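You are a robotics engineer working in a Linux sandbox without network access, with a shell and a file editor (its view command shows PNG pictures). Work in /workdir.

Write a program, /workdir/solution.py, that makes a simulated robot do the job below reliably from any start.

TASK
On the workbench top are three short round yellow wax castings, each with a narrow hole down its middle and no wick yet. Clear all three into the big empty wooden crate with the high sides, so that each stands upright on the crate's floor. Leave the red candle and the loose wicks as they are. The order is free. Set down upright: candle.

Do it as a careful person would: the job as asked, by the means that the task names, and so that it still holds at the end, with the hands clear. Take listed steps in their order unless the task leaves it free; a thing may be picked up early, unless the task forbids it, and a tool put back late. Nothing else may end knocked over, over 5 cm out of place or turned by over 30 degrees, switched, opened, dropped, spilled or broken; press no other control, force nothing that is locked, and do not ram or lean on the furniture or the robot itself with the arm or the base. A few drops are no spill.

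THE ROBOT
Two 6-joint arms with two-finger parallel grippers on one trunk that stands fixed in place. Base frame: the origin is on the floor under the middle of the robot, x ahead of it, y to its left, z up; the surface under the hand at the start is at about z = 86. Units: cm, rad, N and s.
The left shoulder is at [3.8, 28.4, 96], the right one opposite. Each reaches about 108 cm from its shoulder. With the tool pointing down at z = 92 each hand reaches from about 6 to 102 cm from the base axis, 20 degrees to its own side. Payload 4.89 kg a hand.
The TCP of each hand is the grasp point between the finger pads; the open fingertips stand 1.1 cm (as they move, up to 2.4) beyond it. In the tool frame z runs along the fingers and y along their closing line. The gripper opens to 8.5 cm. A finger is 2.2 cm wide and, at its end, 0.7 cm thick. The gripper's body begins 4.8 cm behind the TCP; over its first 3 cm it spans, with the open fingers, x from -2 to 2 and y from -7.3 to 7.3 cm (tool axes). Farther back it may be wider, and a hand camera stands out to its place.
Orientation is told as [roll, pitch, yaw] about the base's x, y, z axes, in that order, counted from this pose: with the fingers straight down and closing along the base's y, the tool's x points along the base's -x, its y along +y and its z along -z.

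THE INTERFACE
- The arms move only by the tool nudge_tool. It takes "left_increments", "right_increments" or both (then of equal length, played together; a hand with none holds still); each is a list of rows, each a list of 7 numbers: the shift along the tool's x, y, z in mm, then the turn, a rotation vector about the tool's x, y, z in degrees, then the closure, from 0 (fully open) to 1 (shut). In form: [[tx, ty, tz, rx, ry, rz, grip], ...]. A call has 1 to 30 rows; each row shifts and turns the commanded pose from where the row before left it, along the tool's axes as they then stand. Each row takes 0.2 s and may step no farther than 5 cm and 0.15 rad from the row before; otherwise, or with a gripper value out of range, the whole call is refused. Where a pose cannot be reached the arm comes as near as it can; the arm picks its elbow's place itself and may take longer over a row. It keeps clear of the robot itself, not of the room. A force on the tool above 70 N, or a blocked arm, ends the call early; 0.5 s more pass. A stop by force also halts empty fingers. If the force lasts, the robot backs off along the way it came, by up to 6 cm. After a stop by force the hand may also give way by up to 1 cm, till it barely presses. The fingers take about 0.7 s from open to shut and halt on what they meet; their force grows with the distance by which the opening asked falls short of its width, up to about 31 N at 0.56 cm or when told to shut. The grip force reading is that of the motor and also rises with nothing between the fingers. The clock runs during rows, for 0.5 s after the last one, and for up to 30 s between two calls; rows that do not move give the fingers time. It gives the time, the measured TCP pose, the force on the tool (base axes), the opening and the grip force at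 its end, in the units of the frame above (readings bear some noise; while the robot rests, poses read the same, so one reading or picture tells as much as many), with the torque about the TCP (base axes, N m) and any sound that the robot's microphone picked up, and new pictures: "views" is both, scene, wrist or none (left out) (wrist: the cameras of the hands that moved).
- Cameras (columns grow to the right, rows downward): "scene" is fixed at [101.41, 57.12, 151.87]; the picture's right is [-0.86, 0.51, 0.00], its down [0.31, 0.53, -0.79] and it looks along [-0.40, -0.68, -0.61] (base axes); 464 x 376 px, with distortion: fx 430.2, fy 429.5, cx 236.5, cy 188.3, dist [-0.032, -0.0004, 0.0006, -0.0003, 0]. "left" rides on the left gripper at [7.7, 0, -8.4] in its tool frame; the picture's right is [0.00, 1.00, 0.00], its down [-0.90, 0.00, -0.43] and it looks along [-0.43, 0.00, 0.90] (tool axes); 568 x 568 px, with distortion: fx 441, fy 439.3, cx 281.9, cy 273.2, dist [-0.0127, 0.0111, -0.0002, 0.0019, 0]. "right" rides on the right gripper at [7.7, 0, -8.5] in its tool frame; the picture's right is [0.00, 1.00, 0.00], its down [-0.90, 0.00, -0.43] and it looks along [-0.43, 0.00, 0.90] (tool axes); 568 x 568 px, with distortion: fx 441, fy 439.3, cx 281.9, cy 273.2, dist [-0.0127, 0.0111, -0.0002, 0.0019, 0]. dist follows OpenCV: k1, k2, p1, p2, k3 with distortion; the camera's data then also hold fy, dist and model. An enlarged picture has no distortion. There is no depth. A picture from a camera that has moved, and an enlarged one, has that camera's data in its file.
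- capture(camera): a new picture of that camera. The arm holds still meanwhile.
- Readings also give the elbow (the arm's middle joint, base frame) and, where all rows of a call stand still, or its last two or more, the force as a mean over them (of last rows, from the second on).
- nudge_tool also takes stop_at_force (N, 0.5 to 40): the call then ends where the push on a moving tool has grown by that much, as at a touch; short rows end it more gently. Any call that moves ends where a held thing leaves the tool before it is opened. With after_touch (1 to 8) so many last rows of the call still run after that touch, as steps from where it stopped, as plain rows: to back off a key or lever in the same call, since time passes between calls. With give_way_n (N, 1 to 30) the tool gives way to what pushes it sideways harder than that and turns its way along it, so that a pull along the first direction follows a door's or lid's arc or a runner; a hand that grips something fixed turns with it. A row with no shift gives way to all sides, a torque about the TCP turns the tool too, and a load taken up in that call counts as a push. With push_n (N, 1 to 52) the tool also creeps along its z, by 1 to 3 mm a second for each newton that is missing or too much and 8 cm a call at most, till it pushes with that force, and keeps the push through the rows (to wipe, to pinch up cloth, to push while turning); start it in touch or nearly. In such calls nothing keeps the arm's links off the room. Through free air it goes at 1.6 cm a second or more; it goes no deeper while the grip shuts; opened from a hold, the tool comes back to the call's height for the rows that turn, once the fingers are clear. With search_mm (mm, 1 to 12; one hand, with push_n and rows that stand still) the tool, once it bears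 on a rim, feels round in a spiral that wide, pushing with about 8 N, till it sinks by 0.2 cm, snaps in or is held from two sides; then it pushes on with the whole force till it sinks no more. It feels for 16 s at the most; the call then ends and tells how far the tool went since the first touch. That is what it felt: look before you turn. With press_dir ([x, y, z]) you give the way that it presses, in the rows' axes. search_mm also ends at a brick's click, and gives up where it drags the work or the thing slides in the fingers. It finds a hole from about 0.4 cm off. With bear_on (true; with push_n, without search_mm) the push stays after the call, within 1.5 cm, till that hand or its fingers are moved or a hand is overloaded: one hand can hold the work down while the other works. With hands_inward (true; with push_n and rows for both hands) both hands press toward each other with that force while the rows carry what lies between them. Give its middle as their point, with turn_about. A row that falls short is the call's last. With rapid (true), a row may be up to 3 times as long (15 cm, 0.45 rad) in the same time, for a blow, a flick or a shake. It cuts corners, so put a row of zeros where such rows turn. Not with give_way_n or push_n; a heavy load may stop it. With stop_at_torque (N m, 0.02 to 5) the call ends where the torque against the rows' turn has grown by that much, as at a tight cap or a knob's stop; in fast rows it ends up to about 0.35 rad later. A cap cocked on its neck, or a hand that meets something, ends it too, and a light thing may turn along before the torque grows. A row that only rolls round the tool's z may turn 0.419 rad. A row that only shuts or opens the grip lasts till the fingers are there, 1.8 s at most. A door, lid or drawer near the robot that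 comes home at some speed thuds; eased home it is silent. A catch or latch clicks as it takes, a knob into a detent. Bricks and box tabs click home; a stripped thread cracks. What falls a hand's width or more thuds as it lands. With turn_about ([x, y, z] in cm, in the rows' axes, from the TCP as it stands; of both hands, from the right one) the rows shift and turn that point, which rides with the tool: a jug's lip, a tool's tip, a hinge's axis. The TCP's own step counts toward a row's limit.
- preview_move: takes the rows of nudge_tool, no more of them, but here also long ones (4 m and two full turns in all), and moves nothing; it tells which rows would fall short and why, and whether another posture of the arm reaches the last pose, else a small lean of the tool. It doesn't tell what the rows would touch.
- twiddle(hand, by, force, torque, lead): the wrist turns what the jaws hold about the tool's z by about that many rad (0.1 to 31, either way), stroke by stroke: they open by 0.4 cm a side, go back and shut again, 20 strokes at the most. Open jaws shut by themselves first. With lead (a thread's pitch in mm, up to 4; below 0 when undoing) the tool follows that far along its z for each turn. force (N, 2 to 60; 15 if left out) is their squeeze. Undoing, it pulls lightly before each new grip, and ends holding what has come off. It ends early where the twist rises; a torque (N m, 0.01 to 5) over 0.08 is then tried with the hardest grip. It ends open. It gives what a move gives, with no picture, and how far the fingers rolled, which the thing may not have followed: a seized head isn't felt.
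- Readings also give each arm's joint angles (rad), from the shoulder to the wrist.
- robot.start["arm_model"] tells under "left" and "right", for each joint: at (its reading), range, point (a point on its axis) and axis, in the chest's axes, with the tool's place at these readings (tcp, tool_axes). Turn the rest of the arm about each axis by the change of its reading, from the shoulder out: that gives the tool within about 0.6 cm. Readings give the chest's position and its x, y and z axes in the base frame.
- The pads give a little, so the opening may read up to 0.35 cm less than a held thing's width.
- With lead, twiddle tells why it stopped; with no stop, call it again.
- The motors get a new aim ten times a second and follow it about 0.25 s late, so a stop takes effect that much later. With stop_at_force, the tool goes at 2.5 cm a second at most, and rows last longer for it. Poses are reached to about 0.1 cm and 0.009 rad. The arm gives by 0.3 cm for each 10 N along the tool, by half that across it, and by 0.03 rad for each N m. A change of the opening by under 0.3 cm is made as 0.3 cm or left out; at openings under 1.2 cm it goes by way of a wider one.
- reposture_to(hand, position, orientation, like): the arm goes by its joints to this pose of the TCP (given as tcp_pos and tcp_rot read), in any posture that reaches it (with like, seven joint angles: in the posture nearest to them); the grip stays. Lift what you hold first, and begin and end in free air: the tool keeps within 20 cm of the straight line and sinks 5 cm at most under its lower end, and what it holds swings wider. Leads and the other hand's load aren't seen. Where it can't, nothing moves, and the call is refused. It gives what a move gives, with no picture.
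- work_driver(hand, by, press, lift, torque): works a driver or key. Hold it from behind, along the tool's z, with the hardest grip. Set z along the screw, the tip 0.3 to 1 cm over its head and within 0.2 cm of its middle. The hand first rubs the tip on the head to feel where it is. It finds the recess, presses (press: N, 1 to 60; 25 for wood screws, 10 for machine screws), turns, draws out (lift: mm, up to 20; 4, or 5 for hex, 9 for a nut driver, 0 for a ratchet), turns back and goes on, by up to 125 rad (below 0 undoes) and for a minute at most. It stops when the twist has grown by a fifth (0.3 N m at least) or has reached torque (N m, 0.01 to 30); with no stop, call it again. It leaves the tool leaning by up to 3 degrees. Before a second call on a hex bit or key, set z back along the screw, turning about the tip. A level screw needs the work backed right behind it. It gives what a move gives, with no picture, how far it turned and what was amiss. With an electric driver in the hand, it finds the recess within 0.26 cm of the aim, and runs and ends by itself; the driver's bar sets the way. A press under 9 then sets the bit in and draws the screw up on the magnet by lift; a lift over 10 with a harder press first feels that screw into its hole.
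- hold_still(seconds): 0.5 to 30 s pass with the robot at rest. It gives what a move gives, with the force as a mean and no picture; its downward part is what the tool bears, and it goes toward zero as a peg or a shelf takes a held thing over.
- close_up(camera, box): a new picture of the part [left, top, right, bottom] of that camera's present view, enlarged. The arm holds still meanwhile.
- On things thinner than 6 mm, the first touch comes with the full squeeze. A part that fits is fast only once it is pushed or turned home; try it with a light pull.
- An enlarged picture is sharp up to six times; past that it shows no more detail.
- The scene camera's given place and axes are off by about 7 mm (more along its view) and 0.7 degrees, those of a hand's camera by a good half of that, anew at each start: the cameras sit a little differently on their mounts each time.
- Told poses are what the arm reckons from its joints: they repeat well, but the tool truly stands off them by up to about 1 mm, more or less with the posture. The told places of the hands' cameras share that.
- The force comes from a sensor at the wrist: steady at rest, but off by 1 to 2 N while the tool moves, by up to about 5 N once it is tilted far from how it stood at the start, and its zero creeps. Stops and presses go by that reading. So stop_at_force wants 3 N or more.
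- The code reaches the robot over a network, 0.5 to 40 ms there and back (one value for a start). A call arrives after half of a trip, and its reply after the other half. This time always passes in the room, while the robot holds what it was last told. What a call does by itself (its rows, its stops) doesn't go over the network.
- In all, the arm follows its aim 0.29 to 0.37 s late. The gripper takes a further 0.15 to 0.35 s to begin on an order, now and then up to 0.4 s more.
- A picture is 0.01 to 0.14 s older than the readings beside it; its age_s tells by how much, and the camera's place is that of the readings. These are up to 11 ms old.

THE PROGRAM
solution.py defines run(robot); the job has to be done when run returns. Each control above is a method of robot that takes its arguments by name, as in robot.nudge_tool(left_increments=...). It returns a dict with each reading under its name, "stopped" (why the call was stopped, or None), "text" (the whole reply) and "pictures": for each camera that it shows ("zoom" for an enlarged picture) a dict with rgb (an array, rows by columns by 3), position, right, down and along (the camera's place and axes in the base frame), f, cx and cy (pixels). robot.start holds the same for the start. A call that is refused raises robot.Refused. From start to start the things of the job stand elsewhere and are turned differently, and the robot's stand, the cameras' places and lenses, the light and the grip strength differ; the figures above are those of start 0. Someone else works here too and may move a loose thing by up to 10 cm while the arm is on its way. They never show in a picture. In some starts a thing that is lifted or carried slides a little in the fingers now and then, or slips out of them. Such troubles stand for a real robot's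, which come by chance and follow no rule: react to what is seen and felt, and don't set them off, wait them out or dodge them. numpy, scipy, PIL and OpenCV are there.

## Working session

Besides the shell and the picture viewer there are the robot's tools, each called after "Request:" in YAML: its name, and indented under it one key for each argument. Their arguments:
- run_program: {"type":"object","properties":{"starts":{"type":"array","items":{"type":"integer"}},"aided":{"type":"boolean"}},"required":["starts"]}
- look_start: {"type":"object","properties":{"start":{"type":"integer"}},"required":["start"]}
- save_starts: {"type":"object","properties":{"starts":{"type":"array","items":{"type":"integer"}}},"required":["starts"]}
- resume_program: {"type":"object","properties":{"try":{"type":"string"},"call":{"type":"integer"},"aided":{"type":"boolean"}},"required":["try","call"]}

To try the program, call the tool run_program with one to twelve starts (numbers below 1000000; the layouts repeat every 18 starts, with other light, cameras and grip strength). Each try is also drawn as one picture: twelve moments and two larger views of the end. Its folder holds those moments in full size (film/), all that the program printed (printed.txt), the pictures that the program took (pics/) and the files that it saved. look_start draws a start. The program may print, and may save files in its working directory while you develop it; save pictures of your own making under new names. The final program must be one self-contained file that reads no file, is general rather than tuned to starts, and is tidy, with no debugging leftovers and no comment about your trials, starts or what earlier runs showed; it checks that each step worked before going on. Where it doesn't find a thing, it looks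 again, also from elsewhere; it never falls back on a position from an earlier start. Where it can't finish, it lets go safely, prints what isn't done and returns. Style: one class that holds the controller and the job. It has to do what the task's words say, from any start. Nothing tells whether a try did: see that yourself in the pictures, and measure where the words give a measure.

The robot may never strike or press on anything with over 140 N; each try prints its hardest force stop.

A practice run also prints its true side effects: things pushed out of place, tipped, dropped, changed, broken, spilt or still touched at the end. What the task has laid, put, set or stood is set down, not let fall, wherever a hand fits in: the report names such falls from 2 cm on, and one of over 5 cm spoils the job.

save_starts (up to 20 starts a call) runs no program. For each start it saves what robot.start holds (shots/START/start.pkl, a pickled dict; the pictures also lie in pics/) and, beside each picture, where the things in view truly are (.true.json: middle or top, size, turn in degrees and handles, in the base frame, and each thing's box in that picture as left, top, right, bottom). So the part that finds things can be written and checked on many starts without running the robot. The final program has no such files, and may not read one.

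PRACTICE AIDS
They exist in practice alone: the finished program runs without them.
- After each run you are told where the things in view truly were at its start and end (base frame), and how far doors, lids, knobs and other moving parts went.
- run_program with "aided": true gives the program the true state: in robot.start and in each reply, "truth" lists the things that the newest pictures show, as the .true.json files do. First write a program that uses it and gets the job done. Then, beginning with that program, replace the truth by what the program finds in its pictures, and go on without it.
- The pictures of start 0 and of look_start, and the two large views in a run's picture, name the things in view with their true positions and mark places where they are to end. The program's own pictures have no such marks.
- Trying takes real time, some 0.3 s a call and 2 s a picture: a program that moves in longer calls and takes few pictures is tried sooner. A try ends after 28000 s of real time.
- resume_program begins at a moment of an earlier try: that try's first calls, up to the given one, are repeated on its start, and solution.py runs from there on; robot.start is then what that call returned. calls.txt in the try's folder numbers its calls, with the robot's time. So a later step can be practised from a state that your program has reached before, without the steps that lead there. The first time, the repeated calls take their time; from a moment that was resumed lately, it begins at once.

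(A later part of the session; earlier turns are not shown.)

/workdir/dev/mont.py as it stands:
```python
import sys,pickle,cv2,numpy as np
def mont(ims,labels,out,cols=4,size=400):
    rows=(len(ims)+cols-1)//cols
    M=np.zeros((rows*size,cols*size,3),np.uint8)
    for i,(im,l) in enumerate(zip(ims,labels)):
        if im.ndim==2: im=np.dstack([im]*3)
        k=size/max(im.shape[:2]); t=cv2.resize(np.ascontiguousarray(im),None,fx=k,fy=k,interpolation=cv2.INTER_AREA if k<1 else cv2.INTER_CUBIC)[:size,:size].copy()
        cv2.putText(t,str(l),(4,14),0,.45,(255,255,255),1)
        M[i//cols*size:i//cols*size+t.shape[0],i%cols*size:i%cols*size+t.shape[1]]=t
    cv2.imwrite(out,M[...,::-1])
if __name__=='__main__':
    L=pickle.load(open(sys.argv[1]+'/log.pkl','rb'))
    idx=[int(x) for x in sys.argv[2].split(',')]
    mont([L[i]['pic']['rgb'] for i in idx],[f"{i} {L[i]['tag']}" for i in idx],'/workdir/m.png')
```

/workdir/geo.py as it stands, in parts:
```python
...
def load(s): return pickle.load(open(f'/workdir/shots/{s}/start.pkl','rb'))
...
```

Request:
run_program:
  starts: [1,2,3,4,5,6]
  aided: true

```text
start 1: the program ran to its end; ended at 77 s after 75 calls; force stops 0; side effects: none; picture: runs/003_start1/film.png
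truly, at the start (base frame, cm): unwicked candle middle [86.8, 3.0, 89.0], turned -90.0 degrees; wax crate top [41.0, -9.0, 86.3], turned -91.0 degrees; unwicked candle middle [86.4, -2.6, 89.0], turned -59.0 degrees; unwicked candle middle [85.4, -11.0, 89.0], turned 179.0 degrees; nail middle [63.3, 5.8, 90.2], turned -90.0 degrees; nail middle [57.7, 5.8, 90.2], turned -90.0 degrees; battery cap middle [77.1, 28.2, 87.0], turned 167.0 degrees; third mould cavity middle [63.3, 5.8, 87.1], slid to -0.0 (shut 0.0, open 0.0); silicone candle mould middle [60.5, 3.0, 89.4], turned -90.0 degrees; first mould cavity middle [57.7, 5.8, 87.1], slid to -0.0 (shut 0.0, open 0.0); nail middle [63.3, 0.2, 90.2], turned -90.0 degrees; probe thermometer middle [72.5, 32.8, 86.6], turned 167.0 degrees; nail middle [57.7, 0.2, 90.2], turned -90.0 degrees; kitchen scale middle [63.0, -40.0, 86.9], turned -93.0 degrees; kitchen scale tare button middle [54.1, -45.1, 87.9], slid to -0.0 (shut 0.0, open 0.2); red candle middle [85.0, 15.0, 89.2], turned -90.0 degrees
truly, at the end (base frame, cm): unwicked candle middle [40.9, -16.7, 89.0], turned -60.0 degrees; wax crate top [41.0, -9.0, 86.3], turned -91.0 degrees; unwicked candle middle [41.0, -8.9, 89.0], turned -29.0 degrees; unwicked candle middle [41.2, -0.8, 89.0], turned -140.0 degrees; enamel saucepan middle [65.6, 49.5, 90.4], turned 52.0 degrees; wax crate middle [41.0, -9.0, 89.5], turned -91.0 degrees; nail middle [57.7, 0.2, 90.2], turned -90.0 degrees; nail middle [57.7, 5.8, 90.2], turned -90.0 degrees; nail middle [63.3, 0.2, 90.2], turned -90.0 degrees; silicone candle mould middle [60.5, 3.0, 89.4], turned -90.0 degrees; nail middle [63.3, 5.8, 90.2], turned -90.0 degrees; second mould cavity middle [57.7, 0.2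, 87.1], slid to -0.0 (shut 0.0, open 0.0); first mould cavity middle [57.7, 5.8, 87.1], slid to -0.0 (shut 0.0, open 0.0)
truly, parts that move: third mould cavity slides from 0 (shut) to 0 (open) mm: -0 at the start, -0 to -0 on the way, -0 at the end; first mould cavity slides from 0 (shut) to 0 (open) mm: -0 at the start, -0 to -0 on the way, -0 at the end; kitchen scale tare button slides from 0 (shut) to 2 (open) mm: -0 at the start, -0 to -0 on the way, -0 at the end; lighter trigger slides from 0 (shut) to 5 (open) mm: -0 at the start, -0 to -0 on the way, -0 at the end; second mould cavity slides from 0 (shut) to 0 (open) mm: -0 at the start, -0 to -0 on the way, -0 at the end; fourth mould cavity slides from 0 (shut) to 0 (open) mm: -0 at the start, -0 to -0 on the way, -0 at the end
.4] None 61.0
look gripped [([86.8, 3.0, 89.0], 0), ([41.0, -8.9, 89.0], 0), ([41.2, -0.8, 89.0], 0)] [([41.0, -9.0, 86.3], -91.0)]
right go [86.7  2.8 93.5] 240 30 err [ 0.08 -0.03  0.04] 0.18 kin [73.32 -2.44  0.27] q7 2.435 F [1.6, -1.6, -1.1] op 3.69 24.9 None t 62.2 None
look lifted [([86.9, 3.0, 92.1], 0), ([41.0, -8.9, 89.0], 0), ([41.2, -0.8, 89.0], 0)] [([41.0, -9.0, 86.3], -91.0)]
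HOLD lifted [0.  0.  0.1] 3.69 24.9
right go [ 81.7   2.8 101.5] 240 30 err [-0.09 -0.03 -0.  ] 0.43 kin [70.95 -2.44  0.28] q7 2.443 F [2.0, -2.4, -0.3] op 3.69 24.3 None t 63.4 None
look high [([81.8, 3.0, 100.0], 0), ([41.0, -8.9, 89.0], 0), ([41.2, -0.8, 89.0], 0)] [([41.0, -9.0, 86.3], -91.0)]
HOLD high [0.1 0.  0. ] 3.69 24.3
right go [ 40.9 -17.  101.4] -90 30 err [ 0.07  0.11 -0.04] 0.39 kin [ 3.628e+01 -1.560e+00 -1.000e-02] q7 1.559 F [3.2, -2.4, -0.9] op 3.69 25.4 None t 66.4 None
look over [([40.9, -16.6, 99.8], 0), ([41.0, -8.9, 89.0], 0), ([41.2, -0.8, 89.0], 0)] [([41.0, -9.0, 86.3], -91.0)]
HOLD over [-0.1  0.1 -0. ] 3.69 25.4
right go [ 40.9 -17.   94.9] -90 30 err [-0.02 -0.    0.12] 0.32 kin [ 3.167e+01 -1.560e+00 -1.000e-02] q7 1.555 F [2.7, -2.9, -0.5] op 3.69 25.2 None t 67.8 None
look low [([40.8, -16.7, 93.5], 0), ([41.0, -8.9, 89.0], 0), ([41.2, -0.8, 89.0], 0)] [([41.0, -9.0, 86.3], -91.0)]
HOLD low [-0.1  0.1  0. ] 3.69 25.2
right go [ 40.9 -17.   89.4] -90 30 err [0.02 0.01 1.11] 0.22 kin [ 2.912e+01 -1.560e+00 -1.000e-02] q7 1.557 F [2.4, -3.1, 0.4] op 3.69 24.9 stopped in row 17 (right hand): the force on the tool changed by as much as was asked; the commanded pose now lies on the row's line, as far along as the tool got t 71.8 None
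look down [([40.9, -16.7, 89.0], 0), ([41.0, -8.9, 89.0], 0), ([41.2, -0.8, 89.0], 0)] [([41.0, -9.0, 86.3], -91.0)]
jaws 5.8 5.8 0.1 [2.6, -2.7, -0.2] None 73.0
right go [ 40.9 -17.  100.5] -90 30 err [-0.06 -0.03  0.06] 0.37 kin [ 3.562e+01 -1.550e+00 -2.000e-02] q7 1.555 F [2.3, -2.7, -0.5] op 5.8 0.1 None t 74.2 None
look placed [([40.9, -16.7, 89.0], 0), ([41.0, -8.9, 89.0], 0), ([41.2, -0.8, 89.0], 0)] [([41.0, -9.0, 86.3], -91.0)]
right go [ 42.   0. 128.] -90 25 err [-0.06 -0.06 -0.06] 0.49 kin [63.12 -2.05  0.44] q7 2.053 F [2.2, -2.6, -0.3] op 5.8 0.1 None t 77.4 None
look end [([40.9, -16.7, 89.0], 0), ([41.0, -8.9, 89.0], 0), ([41.2, -0.8, 89.0], 0)] [([41.0, -9.0, 86.3], -91.0)]
look scene_end [([40.9, -16.7, 89.0], 0), ([41.0, -8.9, 89.0], 0), ([41.2, -0.8, 89.0], 0)] [([41.0, -9.0, 86.3], -91.0)]

start 2: the program ran to its end; ended at 81 s after 75 calls; force stops 0; side effects: none; picture: runs/003_start2/film.png
truly, at the start (base frame, cm): unwicked candle middle [86.8, 3.0, 89.0], turned -90.0 degrees; wax crate top [36.5, -4.5, 86.3], turned -1.0 degrees; unwicked candle middle [86.4, -2.6, 89.0], turned -59.0 degrees; unwicked candle middle [84.9, -11.6, 89.0], turned 35.0 degrees; kitchen scale middle [63.0, -40.0, 86.9], turned -93.0 degrees; wicked tealight cup middle [63.1, -17.3, 87.3], turned -90.0 degrees; wicked tealight cup middle [56.9, -17.3, 87.3], turned -90.0 degrees; kitchen scale tare button middle [54.1, -45.1, 87.9], slid to -0.0 (shut 0.0, open 0.2); long gas lighter middle [84.5, -25.0, 87.0], turned -90.0 degrees; wicked tealight cup middle [62.7, -11.5, 87.3], turned -90.0 degrees; lighter trigger middle [82.8, -25.0, 88.4], slid to -0.0 (shut 0.0, open 0.5); wicked tealight cup middle [56.5, -11.5, 87.3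], turned -90.0 degrees; nail middle [57.7, 5.8, 90.2], turned -90.0 degrees; nail middle [57.7, 0.2, 90.2], turned -90.0 degrees; nail middle [63.3, 0.2, 90.2], turned -90.0 degrees; nail middle [63.3, 5.8, 90.2], turned -90.0 degrees
truly, at the end (base frame, cm): unwicked candle middle [44.6, -4.4, 89.0], turned -59.0 degrees; wax crate top [36.5, -4.5, 86.3], turned -1.0 degrees; unwicked candle middle [36.6, -4.3, 89.0], turned -29.0 degrees; unwicked candle middle [28.5, -4.2, 89.0], turned 75.0 degrees; enamel saucepan middle [65.6, 49.5, 90.4], turned 52.0 degrees; wax crate middle [36.5, -4.5, 89.5], turned -1.0 degrees; nail middle [57.7, 0.2, 90.2], turned -90.0 degrees; nail middle [57.7, 5.8, 90.2], turned -90.0 degrees; nail middle [63.3, 0.2, 90.2], turned -90.0 degrees; silicone candle mould middle [60.5, 3.0, 89.4], turned -90.0 degrees; nail middle [63.3, 5.8, 90.2], turned -90.0 degrees; second mould cavity middle [57.7, 0.2, 87.1], slid to -0.0 (shut 0.0, open 0.0); first mould cavity middle [57.7, 5.8, 87.1], slid to -0.0 (shut 0.0, open 0.0)
truly, parts that move: kitchen scale tare button slides from 0 (shut) to 2 (open) mm: -0 at the start, -0 to -0 on the way, -0 at the end; lighter trigger slides from 0 (shut) to 5 (open) mm: -0 at the start, -0 to -0 on the way, -0 at the end; second mould cavity slides from 0 (shut) to 0 (open) mm: -0 at the start, -0 to -0 on the way, -0 at the end; first mould cavity slides from 0 (shut) to 0 (open) mm: -0 at the start, -0 to -0 on the way, -0 at the end; fourth mould cavity slides from 0 (shut) to 0 (open) mm: -0 at the start, -0 to -0 on the way, -0 at the end
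5, -4.2, 89.0], 0)] [([36.5, -4.5, 86.3], -1.0)]
jaws 0 3.68 33.2 [-0.6, -0.1, -0.9] None 65.8
look gripped [([86.7, 3.1, 89.0], 0), ([36.6, -4.3, 89.0], 0), ([28.5, -4.2, 89.0], 0)] [([36.5, -4.5, 86.3], -1.0)]
right go [86.7  2.8 93.5] 240 30 err [ 0.03 -0.02 -0.02] 0.26 kin [73.22 -2.43  0.27] q7 2.433 F [-0.9, -0.2, -2.2] op 3.68 33.3 None t 66.9 None
look lifted [([86.8, 3.0, 92.0], 1), ([36.6, -4.3, 89.0], 0), ([28.5, -4.2, 89.0], 0)] [([36.5, -4.5, 86.3], -1.0)]
HOLD lifted [-0.  0.  0.] 3.68 33.3
right go [ 81.7   2.8 101.5] 240 30 err [-0.05  0.05 -0.05] 0.28 kin [71.03 -2.45  0.29] q7 2.452 F [-0.6, 0.0, -2.6] op 3.68 33.2 None t 68.2 None
look high [([81.7, 3.1, 99.9], 0), ([36.6, -4.3, 89.0], 0), ([28.5, -4.2, 89.0], 0)] [([36.5, -4.5, 86.3], -1.0)]
HOLD high [-0.  0. -0.] 3.68 33.2
right go [ 44.5  -4.6 101.4] -90 30 err [-0.02 -0.09 -0.08] 0.18 kin [42.08 -1.9   0.28] q7 1.899 F [-0.3, 0.6, -2.5] op 3.68 33.2 None t 70.9 None
look over [([44.5, -4.5, 99.8], 1), ([36.6, -4.3, 89.0], 0), ([28.5, -4.2, 89.0], 0)] [([36.5, -4.5, 86.3], -1.0)]
HOLD over [-0.1  0.   0. ] 3.68 33.2
right go [44.5 -4.6 94.9] -90 30 err [0.04 0.06 0.03] 0.41 kin [38.65 -1.9   0.28] q7 1.897 F [0.1, 0.3, -2.2] op 3.68 33.3 None t 72.4 None
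look low [([44.5, -4.3, 93.4], 1), ([36.6, -4.3, 89.0], 0), ([28.5, -4.2, 89.0], 0)] [([36.5, -4.5, 86.3], -1.0)]
HOLD low [-0.1  0.1  0. ] 3.68 33.3
right go [44.5 -4.6 89.4] -90 30 err [0.04 0.02 1.16] 0.09 kin [36.97 -1.9   0.29] q7 1.899 F [-0.7, 0.1, -1.2] op 3.68 34.0 stopped in row 17 (right hand): the force on the tool changed by as much as was asked; the commanded pose now lies on the row's line, as far along as the tool got t 76.4 None
look down [([44.6, -4.4, 89.0], 0), ([36.6, -4.3, 89.0], 0), ([28.5, -4.2, 89.0], 0)] [([36.5, -4.5, 86.3], -1.0)]
jaws 5.8 5.76 0.0 [-0.9, -0.3, -1.7] None 77.7
right go [ 44.5  -4.6 100.6] -90 30 err [ 0.01 -0.03  0.03] 0.24 kin [41.81 -1.9   0.29] q7 1.899 F [0.2, -0.2, -2.4] op 5.76 0.1 None t 79.0 None
look placed [([44.6, -4.4, 89.0], 0), ([36.6, -4.3, 89.0], 0), ([28.5, -4.2, 89.0], 0)] [([36.5, -4.5, 86.3], -1.0)]
right go [ 42.   0. 128.] -90 25 err [ 0.   -0.1  -0.04] 0.6 kin [63.3  -2.04  0.44] q7 2.037 F [-0.4, 0.4, -1.9] op 5.76 0.1 None t 81.1 None
look end [([44.6, -4.4, 89.0], 0), ([36.6, -4.3, 89.0], 0), ([28.5, -4.2, 89.0], 0)] [([36.5, -4.5, 86.3], -1.0)]
look scene_end [([44.6, -4.4, 89.0], 0), ([36.6, -4.3, 89.0], 0), ([28.5, -4.2, 89.0], 0)] [([36.5, -4.5, 86.3], -1.0)]

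start 3: the program ran to its end; ended at 83 s after 81 calls; force stops 0; side effects: none; picture: runs/003_start3/film.png
truly, at the start (base frame, cm): unwicked candle middle [86.8, 3.0, 89.0], turned -90.0 degrees; unwicked candle middle [86.4, -2.6, 89.0], turned -59.0 degrees; unwicked candle middle [85.4, -10.2, 89.0], turned 91.0 degrees; kitchen scale middle [63.0, -40.0, 86.9], turned -93.0 degrees; kitchen scale tare button middle [54.1, -45.1, 87.9], slid to -0.0 (shut 0.0, open 0.2); wicked tealight cup middle [63.1, -17.3, 87.3], turned -90.0 degrees; wicked tealight cup middle [56.9, -17.3, 87.3], turned -90.0 degrees; nail middle [57.7, 5.8, 90.2], turned -90.0 degrees; long gas lighter middle [84.5, -25.0, 87.0], turned -90.0 degrees; nail middle [63.3, 5.8, 90.2], turned -90.0 degrees; lighter trigger middle [82.8, -25.0, 88.4], slid to -0.0 (shut 0.0, open 0.5); first mould cavity middle [57.7, 5.8, 87.1], slid to -0.0 (shut 0.0, open 0.0); nail middle [57.7, 0.2, 90.2], turned -90.0 degrees; silicone candle mould middle [60.5, 3.0, 89.4], turned -90.0 degrees; wicked tealight cup middle [62.7, -11.5, 87.3], turned -90.0 degrees; wicked tealight cup middle [56.5, -11.5, 87.3], turned -90.0 degrees
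truly, at the end (base frame, cm): unwicked candle middle [36.5, -14.5, 89.0], turned -59.0 degrees; wax crate top [35.5, -6.7, 86.3], turned 97.0 degrees; unwicked candle middle [35.3, -6.6, 89.0], turned -29.0 degrees; unwicked candle middle [34.5, 1.4, 89.0], turned 111.0 degrees; enamel saucepan middle [65.6, 49.5, 90.4], turned 52.0 degrees; nail middle [57.7, 0.2, 90.2], turned -90.0 degrees; wax crate middle [35.5, -6.7, 89.5], turned 97.0 degrees; nail middle [57.7, 5.8, 90.2], turned -90.0 degrees; nail middle [63.3, 0.2, 90.2], turned -90.0 degrees; silicone candle mould middle [60.5, 3.0, 89.4], turned -90.0 degrees; nail middle [63.3, 5.8, 90.2], turned -90.0 degrees; second mould cavity middle [57.7, 0.2, 87.1], slid to -0.0 (shut 0.0, open 0.0); first mould cavity middle [57.7, 5.8, 87.1], slid to -0.0 (shut 0.0, open 0.0)
truly, parts that move: kitchen scale tare button slides from 0 (shut) to 2 (open) mm: -0 at the start, -0 to -0 on the way, -0 at the end; lighter trigger slides from 0 (shut) to 5 (open) mm: -0 at the start, -0 to -0 on the way, -0 at the end; first mould cavity slides from 0 (shut) to 0 (open) mm: -0 at the start, -0 to -0 on the way, -0 at the end; second mould cavity slides from 0 (shut) to 0 (open) mm: -0 at the start, -0 to -0 on the way, -0 at the end; fourth mould cavity slides from 0 (shut) to 0 (open) mm: -0 at the start, -0 to -0 on the way, -0 at the end; third mould cavity slides from 0 (shut) to 0 (open) mm: -0 at the start, -0 to -0 on the way, -0 at the end
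4.5, 1.4, 89.0], 0)] [([35.5, -6.7, 86.3], 97.0)]
jaws 0 3.67 36.4 [0.0, -0.1, 3.2] None 67.0
look gripped [([86.7, 3.0, 89.0], 0), ([35.3, -6.6, 89.0], 0), ([34.5, 1.4, 89.0], 0)] [([35.5, -6.7, 86.3], 97.0)]
right go [86.7  2.8 93.5] 240 30 err [ 0.01  0.04 -0.03] 0.49 kin [73.43 -2.43  0.27] q7 2.431 F [-0.1, 0.0, 2.4] op 3.67 36.6 None t 68.3 None
look lifted [([86.8, 3.1, 91.9], 0), ([35.3, -6.6, 89.0], 0), ([34.5, 1.4, 89.0], 0)] [([35.5, -6.7, 86.3], 97.0)]
HOLD lifted [-0.   0.1 -0.1] 3.67 36.6
right go [ 81.7   2.8 101.5] 240 30 err [-0.04  0.01 -0.04] 0.17 kin [70.85 -2.45  0.28] q7 2.45 F [-0.2, 0.0, 2.1] op 3.67 36.3 None t 69.5 None
look high [([81.7, 3.1, 100.0], 0), ([35.3, -6.6, 89.0], 0), ([34.5, 1.4, 89.0], 0)] [([35.5, -6.7, 86.3], 97.0)]
HOLD high [-0.1  0.1  0. ] 3.67 36.3
right go [ 36.5 -14.6 101.4] -90 30 err [-0.06  0.12 -0.01] 0.11 kin [33.63 -1.65  0.07] q7 1.648 F [-0.2, 0.2, 1.9] op 3.67 36.4 None t 72.8 None
look over [([36.4, -14.3, 99.8], 0), ([35.3, -6.6, 89.0], 0), ([34.5, 1.4, 89.0], 0)] [([35.5, -6.7, 86.3], 97.0)]
HOLD over [-0.1  0.  -0. ] 3.67 36.4
right go [ 36.5 -14.6  94.9] -90 30 err [0.04 0.01 0.04] 0.27 kin [28.94 -1.64  0.06] q7 1.642 F [0.8, 0.2, 1.6] op 3.67 36.4 None t 74.2 None
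look low [([36.5, -14.4, 93.4], 0), ([35.3, -6.6, 89.0], 0), ([34.5, 1.4, 89.0], 0)] [([35.5, -6.7, 86.3], 97.0)]
HOLD low [-0.1  0.   0. ] 3.67 36.4
right go [ 36.5 -14.6  89.4] -90 30 err [ 0.05 -0.1   1.15] 0.27 kin [26.18 -1.64  0.06] q7 1.639 F [1.0, 0.1, 3.0] op 3.67 36.8 stopped in row 17 (right hand): the force on the tool changed by as much as was asked; the commanded pose now lies on the row's line, as far along as the tool got t 78.2 None
look down [([36.5, -14.5, 89.0], 0), ([35.3, -6.6, 89.0], 0), ([34.5, 1.4, 89.0], 0)] [([35.5, -6.7, 86.3], 97.0)]
jaws 5.8 5.76 0.1 [1.0, 0.1, 2.6] None 79.7
right go [ 36.5 -14.7 100.6] -90 30 err [-0.06  0.06  0.02] 0.11 kin [33.   -1.63  0.06] q7 1.634 F [0.6, -0.2, 2.1] op 5.76 0.1 None t 80.8 None
look placed [([36.5, -14.5, 89.0], 0), ([35.3, -6.6, 89.0], 0), ([34.5, 1.4, 89.0], 0)] [([35.5, -6.7, 86.3], 97.0)]
right go [ 42.   0. 128.] -90 25 err [-0.01 -0.04 -0.01] 0.22 kin [63.29 -2.05  0.44] q7 2.051 F [0.6, -0.2, 1.8] op 5.76 0.0 None t 83.2 None
look end [([36.5, -14.5, 89.0], 0), ([35.3, -6.6, 89.0], 0), ([34.5, 1.4, 89.0], 0)] [([35.5, -6.7, 86.3], 97.0)]
look scene_end [([36.5, -14.5, 89.0], 0), ([35.3, -6.6, 89.0], 0), ([34.5, 1.4, 89.0], 0)] [([35.5, -6.7, 86.3], 97.0)]

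start 4: the program ran to its end; ended at 80 s after 75 calls; force stops 0; side effects: none; picture: runs/003_start4/film.png
truly, at the start (base frame, cm): unwicked candle middle [86.8, -2.0, 89.0], turned -90.0 degrees; wax crate top [39.0, -15.0, 86.3], turned -90.0 degrees; unwicked candle middle [86.4, -7.6, 89.0], turned -59.0 degrees; unwicked candle middle [86.4, -15.7, 89.0], turned -6.0 degrees; wicked tealight cup middle [56.9, -22.3, 87.3], turned -90.0 degrees; wicked tealight cup middle [56.5, -16.5, 87.3], turned -90.0 degrees; wax crate middle [39.0, -15.0, 89.5], turned -90.0 degrees; wicked tealight cup middle [63.1, -22.3, 87.3], turned -90.0 degrees; wicked tealight cup middle [62.7, -16.5, 87.3], turned -90.0 degrees; nail middle [57.7, 0.8, 90.2], turned -90.0 degrees; nail middle [57.7, -4.8, 90.2], turned -90.0 degrees; nail middle [63.3, -4.8, 90.2], turned -90.0 degrees; nail middle [63.3, 0.8, 90.2], turned -90.0 degrees; second mould cavity middle [57.7, -4.8, 87.1], slid to -0.0 (shut 0.0, open 0.0); first mould cavity middle [57.7, 0.8, 87.1], slid to -0.0 (shut 0.0, open 0.0); silicone candle mould middle [60.5, -2.0, 89.4], turned -90.0 degrees
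truly, at the end (base frame, cm): unwicked candle middle [39.1, -23.0, 89.0], turned -60.0 degrees; wax crate top [39.0, -15.0, 86.3], turned -90.0 degrees; unwicked candle middle [39.1, -14.8, 89.0], turned -29.0 degrees; unwicked candle middle [39.2, -6.9, 89.0], turned 34.0 degrees; enamel saucepan middle [65.6, 44.5, 90.4], turned 52.0 degrees; nail middle [57.7, 0.8, 90.2], turned -90.0 degrees; nail middle [57.7, -4.8, 90.2], turned -90.0 degrees; wax crate middle [39.0, -15.0, 89.5], turned -90.0 degrees; nail middle [63.3, 0.8, 90.2], turned -90.0 degrees; silicone candle mould middle [60.5, -2.0, 89.4], turned -90.0 degrees; nail middle [63.3, -4.8, 90.2], turned -90.0 degrees; first mould cavity middle [57.7, 0.8, 87.1], slid to -0.0 (shut 0.0, open 0.0); second mould cavity middle [57.7, -4.8, 87.1], slid to -0.0 (shut 0.0, open 0.0)
truly, parts that move: second mould cavity slides from 0 (shut) to 0 (open) mm: -0 at the start, -0 to -0 on the way, -0 at the end; first mould cavity slides from 0 (shut) to 0 (open) mm: -0 at the start, -0 to -0 on the way, -0 at the end; fourth mould cavity slides from 0 (shut) to 0 (open) mm: -0 at the start, -0 to -0 on the way, -0 at the end; lighter trigger slides from 0 (shut) to 5 (open) mm: -0 at the start, -0 to -0 on the way, -0 at the end
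-90.0)]
jaws 0 3.68 28.9 [-1.1, 1.0, -0.1] None 63.9
look gripped [([86.8, -2.1, 89.0], 0), ([39.1, -14.8, 89.0], 0), ([39.2, -6.9, 89.0], 0)] [([39.0, -15.0, 86.3], -90.0)]
right go [86.7 -2.2 93.5] 240 30 err [ 0.1  -0.01 -0.01] 0.36 kin [71.54 -2.37  0.21] q7 2.37 F [-0.8, 0.9, -0.6] op 3.68 28.4 None t 65.0 None
look lifted [([86.9, -2.1, 91.9], 1), ([39.1, -14.8, 89.0], 0), ([39.2, -6.9, 89.0], 0)] [([39.0, -15.0, 86.3], -90.0)]
HOLD lifted [ 0.  -0.1 -0.1] 3.68 28.4
right go [ 81.7  -2.2 101.5] 240 30 err [-0.1  -0.01 -0.07] 0.4 kin [68.78 -2.39  0.22] q7 2.388 F [-0.7, 0.4, -0.6] op 3.68 28.6 None t 66.3 None
look high [([81.8, -2.0, 99.9], 1), ([39.1, -14.8, 89.0], 0), ([39.2, -6.9, 89.0], 0)] [([39.0, -15.0, 86.3], -90.0)]
HOLD high [ 0.1  0.  -0. ] 3.68 28.6
right go [ 39.  -23.  101.4] -90 30 err [-0.05  0.19  0.06] 0.34 kin [34.55 -1.35 -0.2 ] q7 1.353 F [-0.6, 1.0, -0.7] op 3.68 29.1 None t 69.4 None
look over [([39.0, -22.7, 99.8], 0), ([39.1, -14.8, 89.0], 0), ([39.2, -6.9, 89.0], 0)] [([39.0, -15.0, 86.3], -90.0)]
HOLD over [-0.1 -0.1 -0.1] 3.68 29.1
right go [ 39.  -23.   94.9] -90 30 err [0.03 0.01 0.01] 0.41 kin [29.88 -1.33 -0.2 ] q7 1.335 F [-0.9, 1.0, 0.5] op 3.68 29.0 None t 70.9 None
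look low [([39.1, -22.8, 93.3], 0), ([39.1, -14.8, 89.0], 0), ([39.2, -6.9, 89.0], 0)] [([39.0, -15.0, 86.3], -90.0)]
HOLD low [-0.   0.  -0.1] 3.68 29.0
right go [ 39.  -23.   89.4] -90 30 err [ 0.05 -0.1   1.22] 0.41 kin [26.68 -1.34 -0.21] q7 1.335 F [-0.7, 0.9, 0.8] op 3.68 28.5 stopped in row 17 (right hand): the force on the tool changed by as much as was asked; the commanded pose now lies on the row's line, as far along as the tool got t 74.8 None
look down [([39.1, -23.0, 89.0], 0), ([39.1, -14.8, 89.0], 0), ([39.2, -6.9, 89.0], 0)] [([39.0, -15.0, 86.3], -90.0)]
jaws 5.8 5.8 0.1 [-1.1, 0.8, 0.1] None 76.3
right go [ 39.  -23.1 100.6] -90 30 err [-0.02  0.08  0.01] 0.14 kin [34.01 -1.34 -0.2 ] q7 1.344 F [-1.0, 0.6, -0.5] op 5.8 0.1 None t 77.5 None
look placed [([39.1, -23.0, 89.0], 0), ([39.1, -14.8, 89.0], 0), ([39.2, -6.9, 89.0], 0)] [([39.0, -15.0, 86.3], -90.0)]
right go [ 42.   0. 128.] -90 25 err [ 0.12  0.02 -0.09] 0.32 kin [63.52 -2.05  0.44] q7 2.051 F [-0.7, 1.0, 0.1] op 5.8 0.0 None t 80.0 None
look end [([39.1, -23.0, 89.0], 0), ([39.1, -14.8, 89.0], 0), ([39.2, -6.9, 89.0], 0)] [([39.0, -15.0, 86.3], -90.0)]
look scene_end [([39.1, -23.0, 89.0], 0), ([39.1, -14.8, 89.0], 0), ([39.2, -6.9, 89.0], 0)] [([39.0, -15.0, 86.3], -90.0)]

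start 5: the program ran to its end; ended at 67 s after 94 calls; force stops 0; side effects: none; picture: runs/003_start5/film.png
truly, at the start (base frame, cm): unwicked candle middle [81.8, 3.0, 89.0], turned -90.0 degrees; wax crate top [32.2, -14.6, 86.3], turned -95.0 degrees; unwicked candle middle [81.4, -2.6, 89.0], turned -59.0 degrees; unwicked candle middle [82.5, -11.8, 89.0], turned 3.0 degrees; kitchen scale middle [58.0, -40.0, 86.9], turned -93.0 degrees; wicked tealight cup middle [58.1, -17.3, 87.3], turned -90.0 degrees; nail middle [52.7, 5.8, 90.2], turned -90.0 degrees; long gas lighter middle [79.5, -25.0, 87.0], turned -90.0 degrees; lighter trigger middle [77.8, -25.0, 88.4], slid to -0.0 (shut 0.0, open 0.5); wicked tealight cup middle [51.9, -17.3, 87.3], turned -90.0 degrees; nail middle [52.7, 0.2, 90.2], turned -90.0 degrees; nail middle [58.3, 5.8, 90.2], turned -90.0 degrees; kitchen scale tare button middle [49.1, -45.1, 87.9], slid to -0.0 (shut 0.0, open 0.2); silicone candle mould middle [55.5, 3.0, 89.4], turned -90.0 degrees; nail middle [58.3, 0.2, 90.2], turned -90.0 degrees; wicked tealight cup middle [57.7, -11.5, 87.3], turned -90.0 degrees
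truly, at the end (base frame, cm): unwicked candle middle [81.8, 3.0, 89.0], turned -90.0 degrees; wax crate top [32.2, -14.6, 86.3], turned -95.0 degrees; unwicked candle middle [81.4, -2.6, 89.0], turned -59.0 degrees; unwicked candle middle [82.5, -11.8, 89.0], turned 3.0 degrees; enamel saucepan middle [60.6, 49.5, 90.4], turned 52.0 degrees; nail middle [52.7, 0.2, 90.2], turned -90.0 degrees; nail middle [52.7, 5.8, 90.2], turned -90.0 degrees; nail middle [58.3, 0.2, 90.2], turned -90.0 degrees; silicone candle mould middle [55.5, 3.0, 89.4], turned -90.0 degrees; nail middle [58.3, 5.8, 90.2], turned -90.0 degrees; second mould cavity middle [52.7, 0.2, 87.1], slid to -0.0 (shut 0.0, open 0.0); first mould cavity middle [52.7, 5.8, 87.1], slid to -0.0 (shut 0.0, open 0.0); wax crate middle [32.2, -14.6, 89.5], turned -95.0 degrees; wicked tealight cup middle [51.5, -11.5, 87.3], turned -90.0 degrees; fourth mould cavity middle [58.3, 0.2, 87.1], slid to -0.0 (shut 0.0, open 0.0); third mould cavity middle [58.3, 5.8, 87.1], slid to -0.0 (shut 0.0, open 0.0)
truly, parts that move: lighter trigger slides from 0 (shut) to 5 (open) mm: -0 at the start, -0 to -0 on the way, -0 at the end; kitchen scale tare button slides from 0 (shut) to 2 (open) mm: -0 at the start, -0 to -0 on the way, -0 at the end; second mould cavity slides from 0 (shut) to 0 (open) mm: -0 at the start, -0 to -0 on the way, -0 at the end; first mould cavity slides from 0 (shut) to 0 (open) mm: -0 at the start, -0 to -0 on the way, -0 at the end; fourth mould cavity slides from 0 (shut) to 0 (open) mm: -0 at the start, -0 to -0 on the way, -0 at the end; third mould cavity slides from 0 (shut) to 0 (open) mm: -0 at the start, -0 to -0 on the way, -0 at the end
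ST
jaws 5.8 5.76 0.0 [0.4, -0.6, 0.4] None 54.1
right go [ 71.9  -9.2 116.5] -3 30 err [-0.15 -0.05 -9.8 ] 3.33 kin [81.61 -0.26  0.23] q7 0.255 F [0.7, -0.8, -0.5] op 5.76 0.0 None t 54.9 None
look placed [([81.8, 3.0, 89.0], 0), ([81.4, -2.6, 89.0], 0), ([82.5, -11.8, 89.0], 0)] [([32.2, -14.6, 86.3], -95.0)]
plan (np.float64(1.2964352765433838), 'right', np.float64(2.6179938779914944), np.float64(0.5235987755982988), np.float64(1.612666934934602))
jaws 5.8 5.76 0.2 [0.4, -0.6, -0.4] None 55.8
right go [ 76.7  -8.4 101.8] 150 30 err [-4.94 -0.8   4.78] 151.03 kin [81.7  -0.23  0.24] q7 0.227 F [0.5, -1.0, 0.1] op 5.76 0.1 None t 56.8 None
look hover [([81.8, 3.0, 89.0], 0), ([81.4, -2.6, 89.0], 0), ([82.5, -11.8, 89.0], 0)] [([32.2, -14.6, 86.3], -95.0)]
right go [ 80.2 -10.4  94.9] 150 30 err [-8.38  1.12 11.41] 147.41 kin [81.74 -0.18  0.25] q7 0.18 F [0.8, -0.3, 0.0] op 5.76 0.1 None t 57.6 None
look pre [([81.8, 3.0, 89.0], 0), ([81.4, -2.6, 89.0], 0), ([82.5, -11.8, 89.0], 0)] [([32.2, -14.6, 86.3], -95.0)]
right go [ 82.3 -11.7  90.5] 150 30 err [-10.47   2.22  15.21] 143.77 kin [81.7  -0.13  0.25] q7 0.127 F [0.3, -0.5, -0.4] op 5.76 0.0 None t 58.5 None
look around [([81.8, 3.0, 89.0], 0), ([81.4, -2.6, 89.0], 0), ([82.5, -11.8, 89.0], 0)] [([32.2, -14.6, 86.3], -95.0)]
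jaws 0 0.0 29.7 [0.2, -0.5, -0.2] None 60.3
look gripped [([81.8, 3.0, 89.0], 0), ([81.4, -2.6, 89.0], 0), ([82.5, -11.8, 89.0], 0)] [([32.2, -14.6, 86.3], -95.0)]
right go [ 82.3 -11.7  93.5] 150 30 err [-10.34   2.05  11.8 ] 140.19 kin [ 8.172e+01 -8.000e-02  2.600e-01] q7 0.075 F [0.0, -0.1, 0.9] op 0.0 30.2 None t 61.2 None
look lifted [([81.8, 3.0, 89.0], 0), ([81.4, -2.6, 89.0], 0), ([82.5, -11.8, 89.0], 0)] [([32.2, -14.6, 86.3], -95.0)]
HOLD lifted [ 10.3  -2.1 -14.8] 0.0 30.2
LOST
jaws 5.8 5.8 0.0 [0.0, 0.0, 1.0] None 62.9
right go [ 72.   -9.6 115.3] 10 30 err [-0.12 -0.03 -9.69] 4.11 kin [ 8.169e+01 -8.000e-02  2.600e-01] q7 0.075 F [-0.1, -0.4, -0.2] op 5.8 0.0 None t 63.7 None
look placed [([81.8, 3.0, 89.0], 0), ([81.4, -2.6, 89.0], 0), ([82.5, -11.8, 89.0], 0)] [([32.2, -14.6, 86.3], -95.0)]
right go [ 42.   0. 128.] -90 25 err [ 0.01 -0.07 -0.05] 0.14 kin [63.32 -2.05  0.44] q7 2.047 F [0.8, -1.5, -0.1] op 5.8 0.0 None t 67.0 None
look end [([81.8, 3.0, 89.0], 0), ([81.4, -2.6, 89.0], 0), ([82.5, -11.8, 89.0], 0)] [([32.2, -14.6, 86.3], -95.0)]
look scene_end [([81.8, 3.0, 89.0], 0), ([81.4, -2.6, 89.0], 0), ([82.5, -11.8, 89.0], 0)] [([32.2, -14.6, 86.3], -95.0)]

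start 6: the program ran to its end; ended at 55 s after 55 calls; force stops 0; side effects: blank tipped; picture: runs/003_start6/film.png
truly, at the start (base frame, cm): unwicked candle middle [81.8, 13.0, 89.0], turned -90.0 degrees; unwicked candle middle [81.4, 7.4, 89.0], turned -59.0 degrees; unwicked candle middle [80.0, -2.1, 89.0], turned -67.0 degrees; nail middle [52.7, 15.8, 90.2], turned -90.0 degrees; nail middle [58.3, 15.8, 90.2], turned -90.0 degrees; nail middle [52.7, 10.2, 90.2], turned -90.0 degrees; silicone candle mould middle [55.5, 13.0, 89.4], turned -90.0 degrees; first mould cavity middle [52.7, 15.8, 87.1], slid to -0.0 (shut 0.0, open 0.0); kitchen scale middle [58.0, -30.0, 86.9], turned -93.0 degrees; nail middle [58.3, 10.2, 90.2], turned -90.0 degrees; third mould cavity middle [58.3, 15.8, 87.1], slid to -0.0 (shut 0.0, open 0.0); second mould cavity middle [52.7, 10.2, 87.1], slid to -0.0 (shut 0.0, open 0.0); wicked tealight cup middle [58.1, -7.3, 87.3], turned -90.0 degrees; wicked tealight cup middle [51.9, -7.3, 87.3], turned -90.0 degrees; kitchen scale tare button middle [49.1, -35.1, 87.9], slid to -0.0 (shut 0.0, open 0.2); long gas lighter middle [79.5, -15.0, 87.0], turned -90.0 degrees
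truly, at the end (base frame, cm): unwicked candle middle [28.9, -5.7, 89.0], turned -110.0 degrees; wax crate top [31.7, 2.1, 86.3], turned -111.0 degrees; unwicked candle middle [35.0, 1.9, 88.3], turned -84.0 degrees; unwicked candle middle [80.0, -2.1, 89.0], turned -67.0 degrees; kitchen scale tare button middle [49.1, -35.1, 87.9], slid to -0.0 (shut 0.0, open 0.2); kitchen scale middle [58.0, -30.0, 86.9], turned -93.0 degrees; nail middle [52.7, 10.2, 90.2], turned -90.0 degrees; wax crate middle [31.7, 2.1, 89.5], turned -111.0 degrees; nail middle [52.7, 15.8, 90.2], turned -90.0 degrees; wicked tealight cup middle [51.5, -1.5, 87.3], turned -90.0 degrees; silicone candle mould middle [55.5, 13.0, 89.4], turned -90.0 degrees; wicked tealight cup middle [51.9, -7.3, 87.3], turned -90.0 degrees; second mould cavity middle [52.7, 10.2, 87.1], slid to -0.0 (shut 0.0, open 0.0); nail middle [58.3, 15.8, 90.2], turned -90.0 degrees; wicked tealight cup middle [57.7, -1.5, 87.3], turned -90.0 degrees
truly, parts that move: first mould cavity slides from 0 (shut) to 0 (open) mm: -0 at the start, -0 to -0 on the way, -0 at the end; third mould cavity slides from 0 (shut) to 0 (open) mm: -0 at the start, -0 to -0 on the way, -0 at the end; second mould cavity slides from 0 (shut) to 0 (open) mm: -0 at the start, -0 to -0 on the way, -0 at the end; kitchen scale tare button slides from 0 (shut) to 2 (open) mm: -0 at the start, -0 to -0 on the way, -0 at the end; fourth mould cavity slides from 0 (shut) to 0 (open) mm: -0 at the start, -0 to -0 on the way, -0 at the end; lighter trigger slides from 0 (shut) to 5 (open) mm: -0 at the start, -0 to -0 on the way, -0 at the end
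.0 None t 39.1 None
look hover [([28.9, -5.7, 89.0], 0), ([79.6, 2.8, 89.0], 0), ([80.0, -2.1, 89.0], 0)] [([31.7, 2.1, 86.3], -111.0)]
left go [78.7  5.3 94.9] 110 30 err [-0.04 -0.01 -0.  ] 0.22 kin [64.38  2.16 -0.17] q7 2.155 F [0.9, 0.6, -0.3] op 5.8 0.0 None t 40.3 None
look pre [([28.9, -5.7, 89.0], 0), ([79.6, 2.8, 89.0], 0), ([80.0, -2.1, 89.0], 0)] [([31.7, 2.1, 86.3], -111.0)]
left go [79.5  3.  90.5] 110 30 err [ 0.02 -0.03  0.08] 0.36 kin [65.18  2.18 -0.2 ] q7 2.176 F [0.6, 0.5, -0.6] op 5.8 0.1 None t 43.0 None
look around [([28.9, -5.7, 89.0], 0), ([79.6, 2.8, 89.0], 0), ([80.0, -2.1, 89.0], 0)] [([31.7, 2.1, 86.3], -111.0)]
jaws 0 3.68 37.1 [0.8, 0.7, -0.3] None 45.1
look gripped [([28.9, -5.7, 89.0], 0), ([79.7, 2.8, 89.0], 0), ([80.0, -2.1, 89.0], 0)] [([31.7, 2.1, 86.3], -111.0)]
left go [79.5  3.  93.5] 110 30 err [ 0.04 -0.02  0.02] 0.3 kin [65.9   2.19 -0.2 ] q7 2.187 F [0.9, 0.3, -1.4] op 3.68 26.2 None t 46.1 None
look lifted [([28.9, -5.7, 89.0], 0), ([79.7, 2.7, 89.0], 2), ([80.0, -2.1, 89.0], 0)] [([31.7, 2.1, 86.3], -111.0)]
HOLD lifted [ 0.1 -0.1 -3. ] 3.68 26.2
left go [ 74.5   3.  101.5] 110 30 err [-0.01  0.06 -0.08] 0.28 kin [63.63  2.19 -0.21] q7 2.192 F [0.4, 0.2, -1.3] op 3.68 37.4 None t 47.4 None
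look high [([28.9, -5.7, 89.0], 0), ([74.6, 2.7, 96.9], 1), ([80.0, -2.1, 89.0], 0)] [([31.7, 2.1, 86.3], -111.0)]
HOLD high [ 0.  -0.2 -3. ] 3.68 37.4
left go [ 31.7   2.1 101.4] 90 30 err [ 0.92  0.06 -0.01] 0.77 kin [35.39  2.1  -0.45] q7 2.094 F [0.1, 0.2, -0.8] op 0.0 3.7 stopped in row 11 (left hand): the held thing left the tool; the commanded pose is now the measured one t 50.1 None
look over [([28.9, -5.7, 89.0], 0), ([35.0, 1.9, 88.3], 90), ([80.0, -2.1, 89.0], 0)] [([31.7, 2.1, 86.3], -111.0)]
HOLD over [  2.3  -0.1 -11.5] 0.0 3.7
LOST
jaws 5.8 5.84 0.0 [0.2, 0.2, -0.7] None 51.6
left go [ 32.6   2.2 111.4] 91 30 err [-0.05  0.02 -0.04] 0.13 kin [42.73  2.09 -0.45] q7 2.094 F [0.0, 0.8, -1.1] op 5.84 0.0 None t 52.9 None
look placed [([28.9, -5.7, 89.0], 0), ([35.0, 1.9, 88.3], 90), ([80.0, -2.1, 89.0], 0)] [([31.7, 2.1, 86.3], -111.0)]
TOPPLED
left go [ 42.   0. 128.] 90 25 err [ 0.02 -0.05  0.05] 0.45 kin [63.38  2.06 -0.44] q7 2.058 F [0.3, 0.3, -0.6] op 5.84 0.1 None t 54.6 None
look end [([28.9, -5.7, 89.0], 0), ([35.0, 1.9, 88.3], 90), ([80.0, -2.1, 89.0], 0)] [([31.7, 2.1, 86.3], -111.0)]
look scene_end [([28.9, -5.7, 89.0], 0), ([35.0, 1.9, 88.3], 90), ([80.0, -2.1, 89.0], 0)] [([31.7, 2.1, 86.3], -111.0)]
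```

```bash
cd /workdir; grep -E 'go|plan|MOVED|HOLD' runs/003_start5/printed.txt | cut -c1-150 | head -6; echo; grep -E 'MOVED|HOLD|^look (surv|hover|placed)' runs/003_start6/printed.txt | cut -c1-120; for s in 1 2 3 4; do grep -E 'MOVED' runs/003_start$s/printed.txt; done; grep -E '^look (surv|hover|placed|pre)' runs/003_start3/printed.txt | cut -c1-100;  python3 - <<'E'
import pickle,sys
sys.path.insert(0,'dev')
from mont import mont
L=pickle.load(open('runs/003_start6/log.pkl','rb'))
I=[0,2,len(L)-7,len(L)-6,len(L)-5,len(L)-4,len(L)-3,len(L)-2]
mont([L[i]['pic']['rgb'] for i in I],[L[i]['tag'] for i in I],'m.png',4,350)
E
```

```text
left go [ 42.  45. 118.] 0 0 err [-0.07 -0.07 -0.07] 0.31 kin [51.74 -0.47  0.47] q7 -0.466 F [-0.1, -0.1, 0.0] op 8.52 0.1 None t 2.5 None
right go [ 42.   0. 128.] -90 25 err [-0.03 -0.03 -0.01] 0.02 kin [63.38 -2.05  0.44] q7 2.049 F [0.5, -2.5, 1.4] op 8.52 0.2 None t 5.7 None
right go [ 71.4  -7.6 112. ] -130 30 err [ 0.06  0.03 -0.01] 0.25 kin [61.85 -2.53  0.2 ] q7 2.531 F [0.2, -1.8, 1.0] op 8.52 0.1 None t 8.2 None
plan (np.float64(1.2964352765433838), 'right', np.float64(2.6179938779914944), np.float64(0.5235987755982988), np.float64(1.612666934934602))
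right go [ 76.7  -8.4 101.8] 150 30 err [-3.57  0.5   6.28] 176.15 kin [81.71 -0.58  0.19] q7 0.581 F [1.0, -1.0, 0.0] op 5.8 0.0 None t 14.0 None
right go [ 80.2 -10.4  94.9] 150 30 err [-7.13  2.39 13.01] 175.01 kin [81.65 -0.56  0.19] q7 0.562 F [1.1, -1.3, -0.1] op 5.8 0.0 None t 14.8 None

look survey [([81.8, 13.0, 89.0], 0), ([81.4, 7.4, 89.0], 0), ([80.0, -2.1, 89.0], 0)] [([31.7, 2.1, 86.3], -111.0)]
look hover [([81.8, 13.0, 89.0], 0), ([81.4, 7.4, 89.0], 0), ([80.0, -2.1, 89.0], 0)] [([31.7, 2.1, 86.3], -111.0)]
HOLD lifted [ 0. -0.  0.] 3.73 37.6
HOLD high [ 0.  -0.   0.1] 3.73 37.6
HOLD over [-0.  -0.1  0.1] 3.73 37.5
HOLD low [-0.1 -0.1  0. ] 3.73 37.5
look placed [([28.9, -5.7, 89.0], 0), ([81.4, 7.4, 89.0], 0), ([80.0, -2.1, 89.0], 0)] [([31.7, 2.1, 86.3], -111.0)]
look hover [([28.9, -5.7, 89.0], 0), ([81.4, 7.4, 89.0], 0), ([80.0, -2.1, 89.0], 0)] [([31.7, 2.1, 86.3], -111.0)]
MOVED at pre
look hover [([28.9, -5.7, 89.0], 0), ([79.6, 2.8, 89.0], 0), ([80.0, -2.1, 89.0], 0)] [([31.7, 2.1, 86.3], -111.0)]
HOLD lifted [ 0.1 -0.1 -3. ] 3.68 26.2
HOLD high [ 0.  -0.2 -3. ] 3.68 37.4
HOLD over [  2.3  -0.1 -11.5] 0.0 3.7
look placed [([28.9, -5.7, 89.0], 0), ([35.0, 1.9, 88.3], 90), ([80.0, -2.1, 89.0], 0)] [([31.7, 2.1, 86.3], -111.0)]
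MOVED at pre
look survey [([86.8, 3.0, 89.0], 0), ([86.4, -2.6, 89.0], 0), ([85.4, -10.2, 89.0], 0)] [([35.5, -6.
look hover [([86.8, 3.0, 89.0], 0), ([86.4, -2.6, 89.0], 0), ([85.4, -10.2, 89.0], 0)] [([35.5, -6.7
look pre [([86.8, 3.0, 89.0], 0), ([86.4, -2.6, 89.0], 0), ([85.9, -7.2, 89.0], 0)] [([35.5, -6.7, 8
look hover [([86.8, 3.0, 89.0], 0), ([86.4, -2.6, 89.0], 0), ([85.9, -7.2, 89.0], 0)] [([35.5, -6.7,
look pre [([86.8, 3.0, 89.0], 0), ([86.4, -2.6, 89.0], 0), ([85.9, -7.2, 89.0], 0)] [([35.5, -6.7, 8
look placed [([86.8, 3.0, 89.0], 0), ([86.4, -2.6, 89.0], 0), ([34.5, 1.4, 89.0], 0)] [([35.5, -6.7,
look hover [([86.8, 3.0, 89.0], 0), ([86.4, -2.6, 89.0], 0), ([34.5, 1.4, 89.0], 0)] [([35.5, -6.7, 
look pre [([86.8, 3.0, 89.0], 0), ([86.4, -2.6, 89.0], 0), ([34.5, 1.4, 89.0], 0)] [([35.5, -6.7, 86
look placed [([86.8, 3.0, 89.0], 0), ([35.3, -6.6, 89.0], 0), ([34.5, 1.4, 89.0], 0)] [([35.5, -6.7,
look hover [([86.8, 3.0, 89.0], 0), ([35.3, -6.6, 89.0], 0), ([34.5, 1.4, 89.0], 0)] [([35.5, -6.7, 
look pre [([86.8, 3.0, 89.0], 0), ([35.3, -6.6, 89.0], 0), ([34.5, 1.4, 89.0], 0)] [([35.5, -6.7, 86
look placed [([36.5, -14.5, 89.0], 0), ([35.3, -6.6, 89.0], 0), ([34.5, 1.4, 89.0], 0)] [([35.5, -6.
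```

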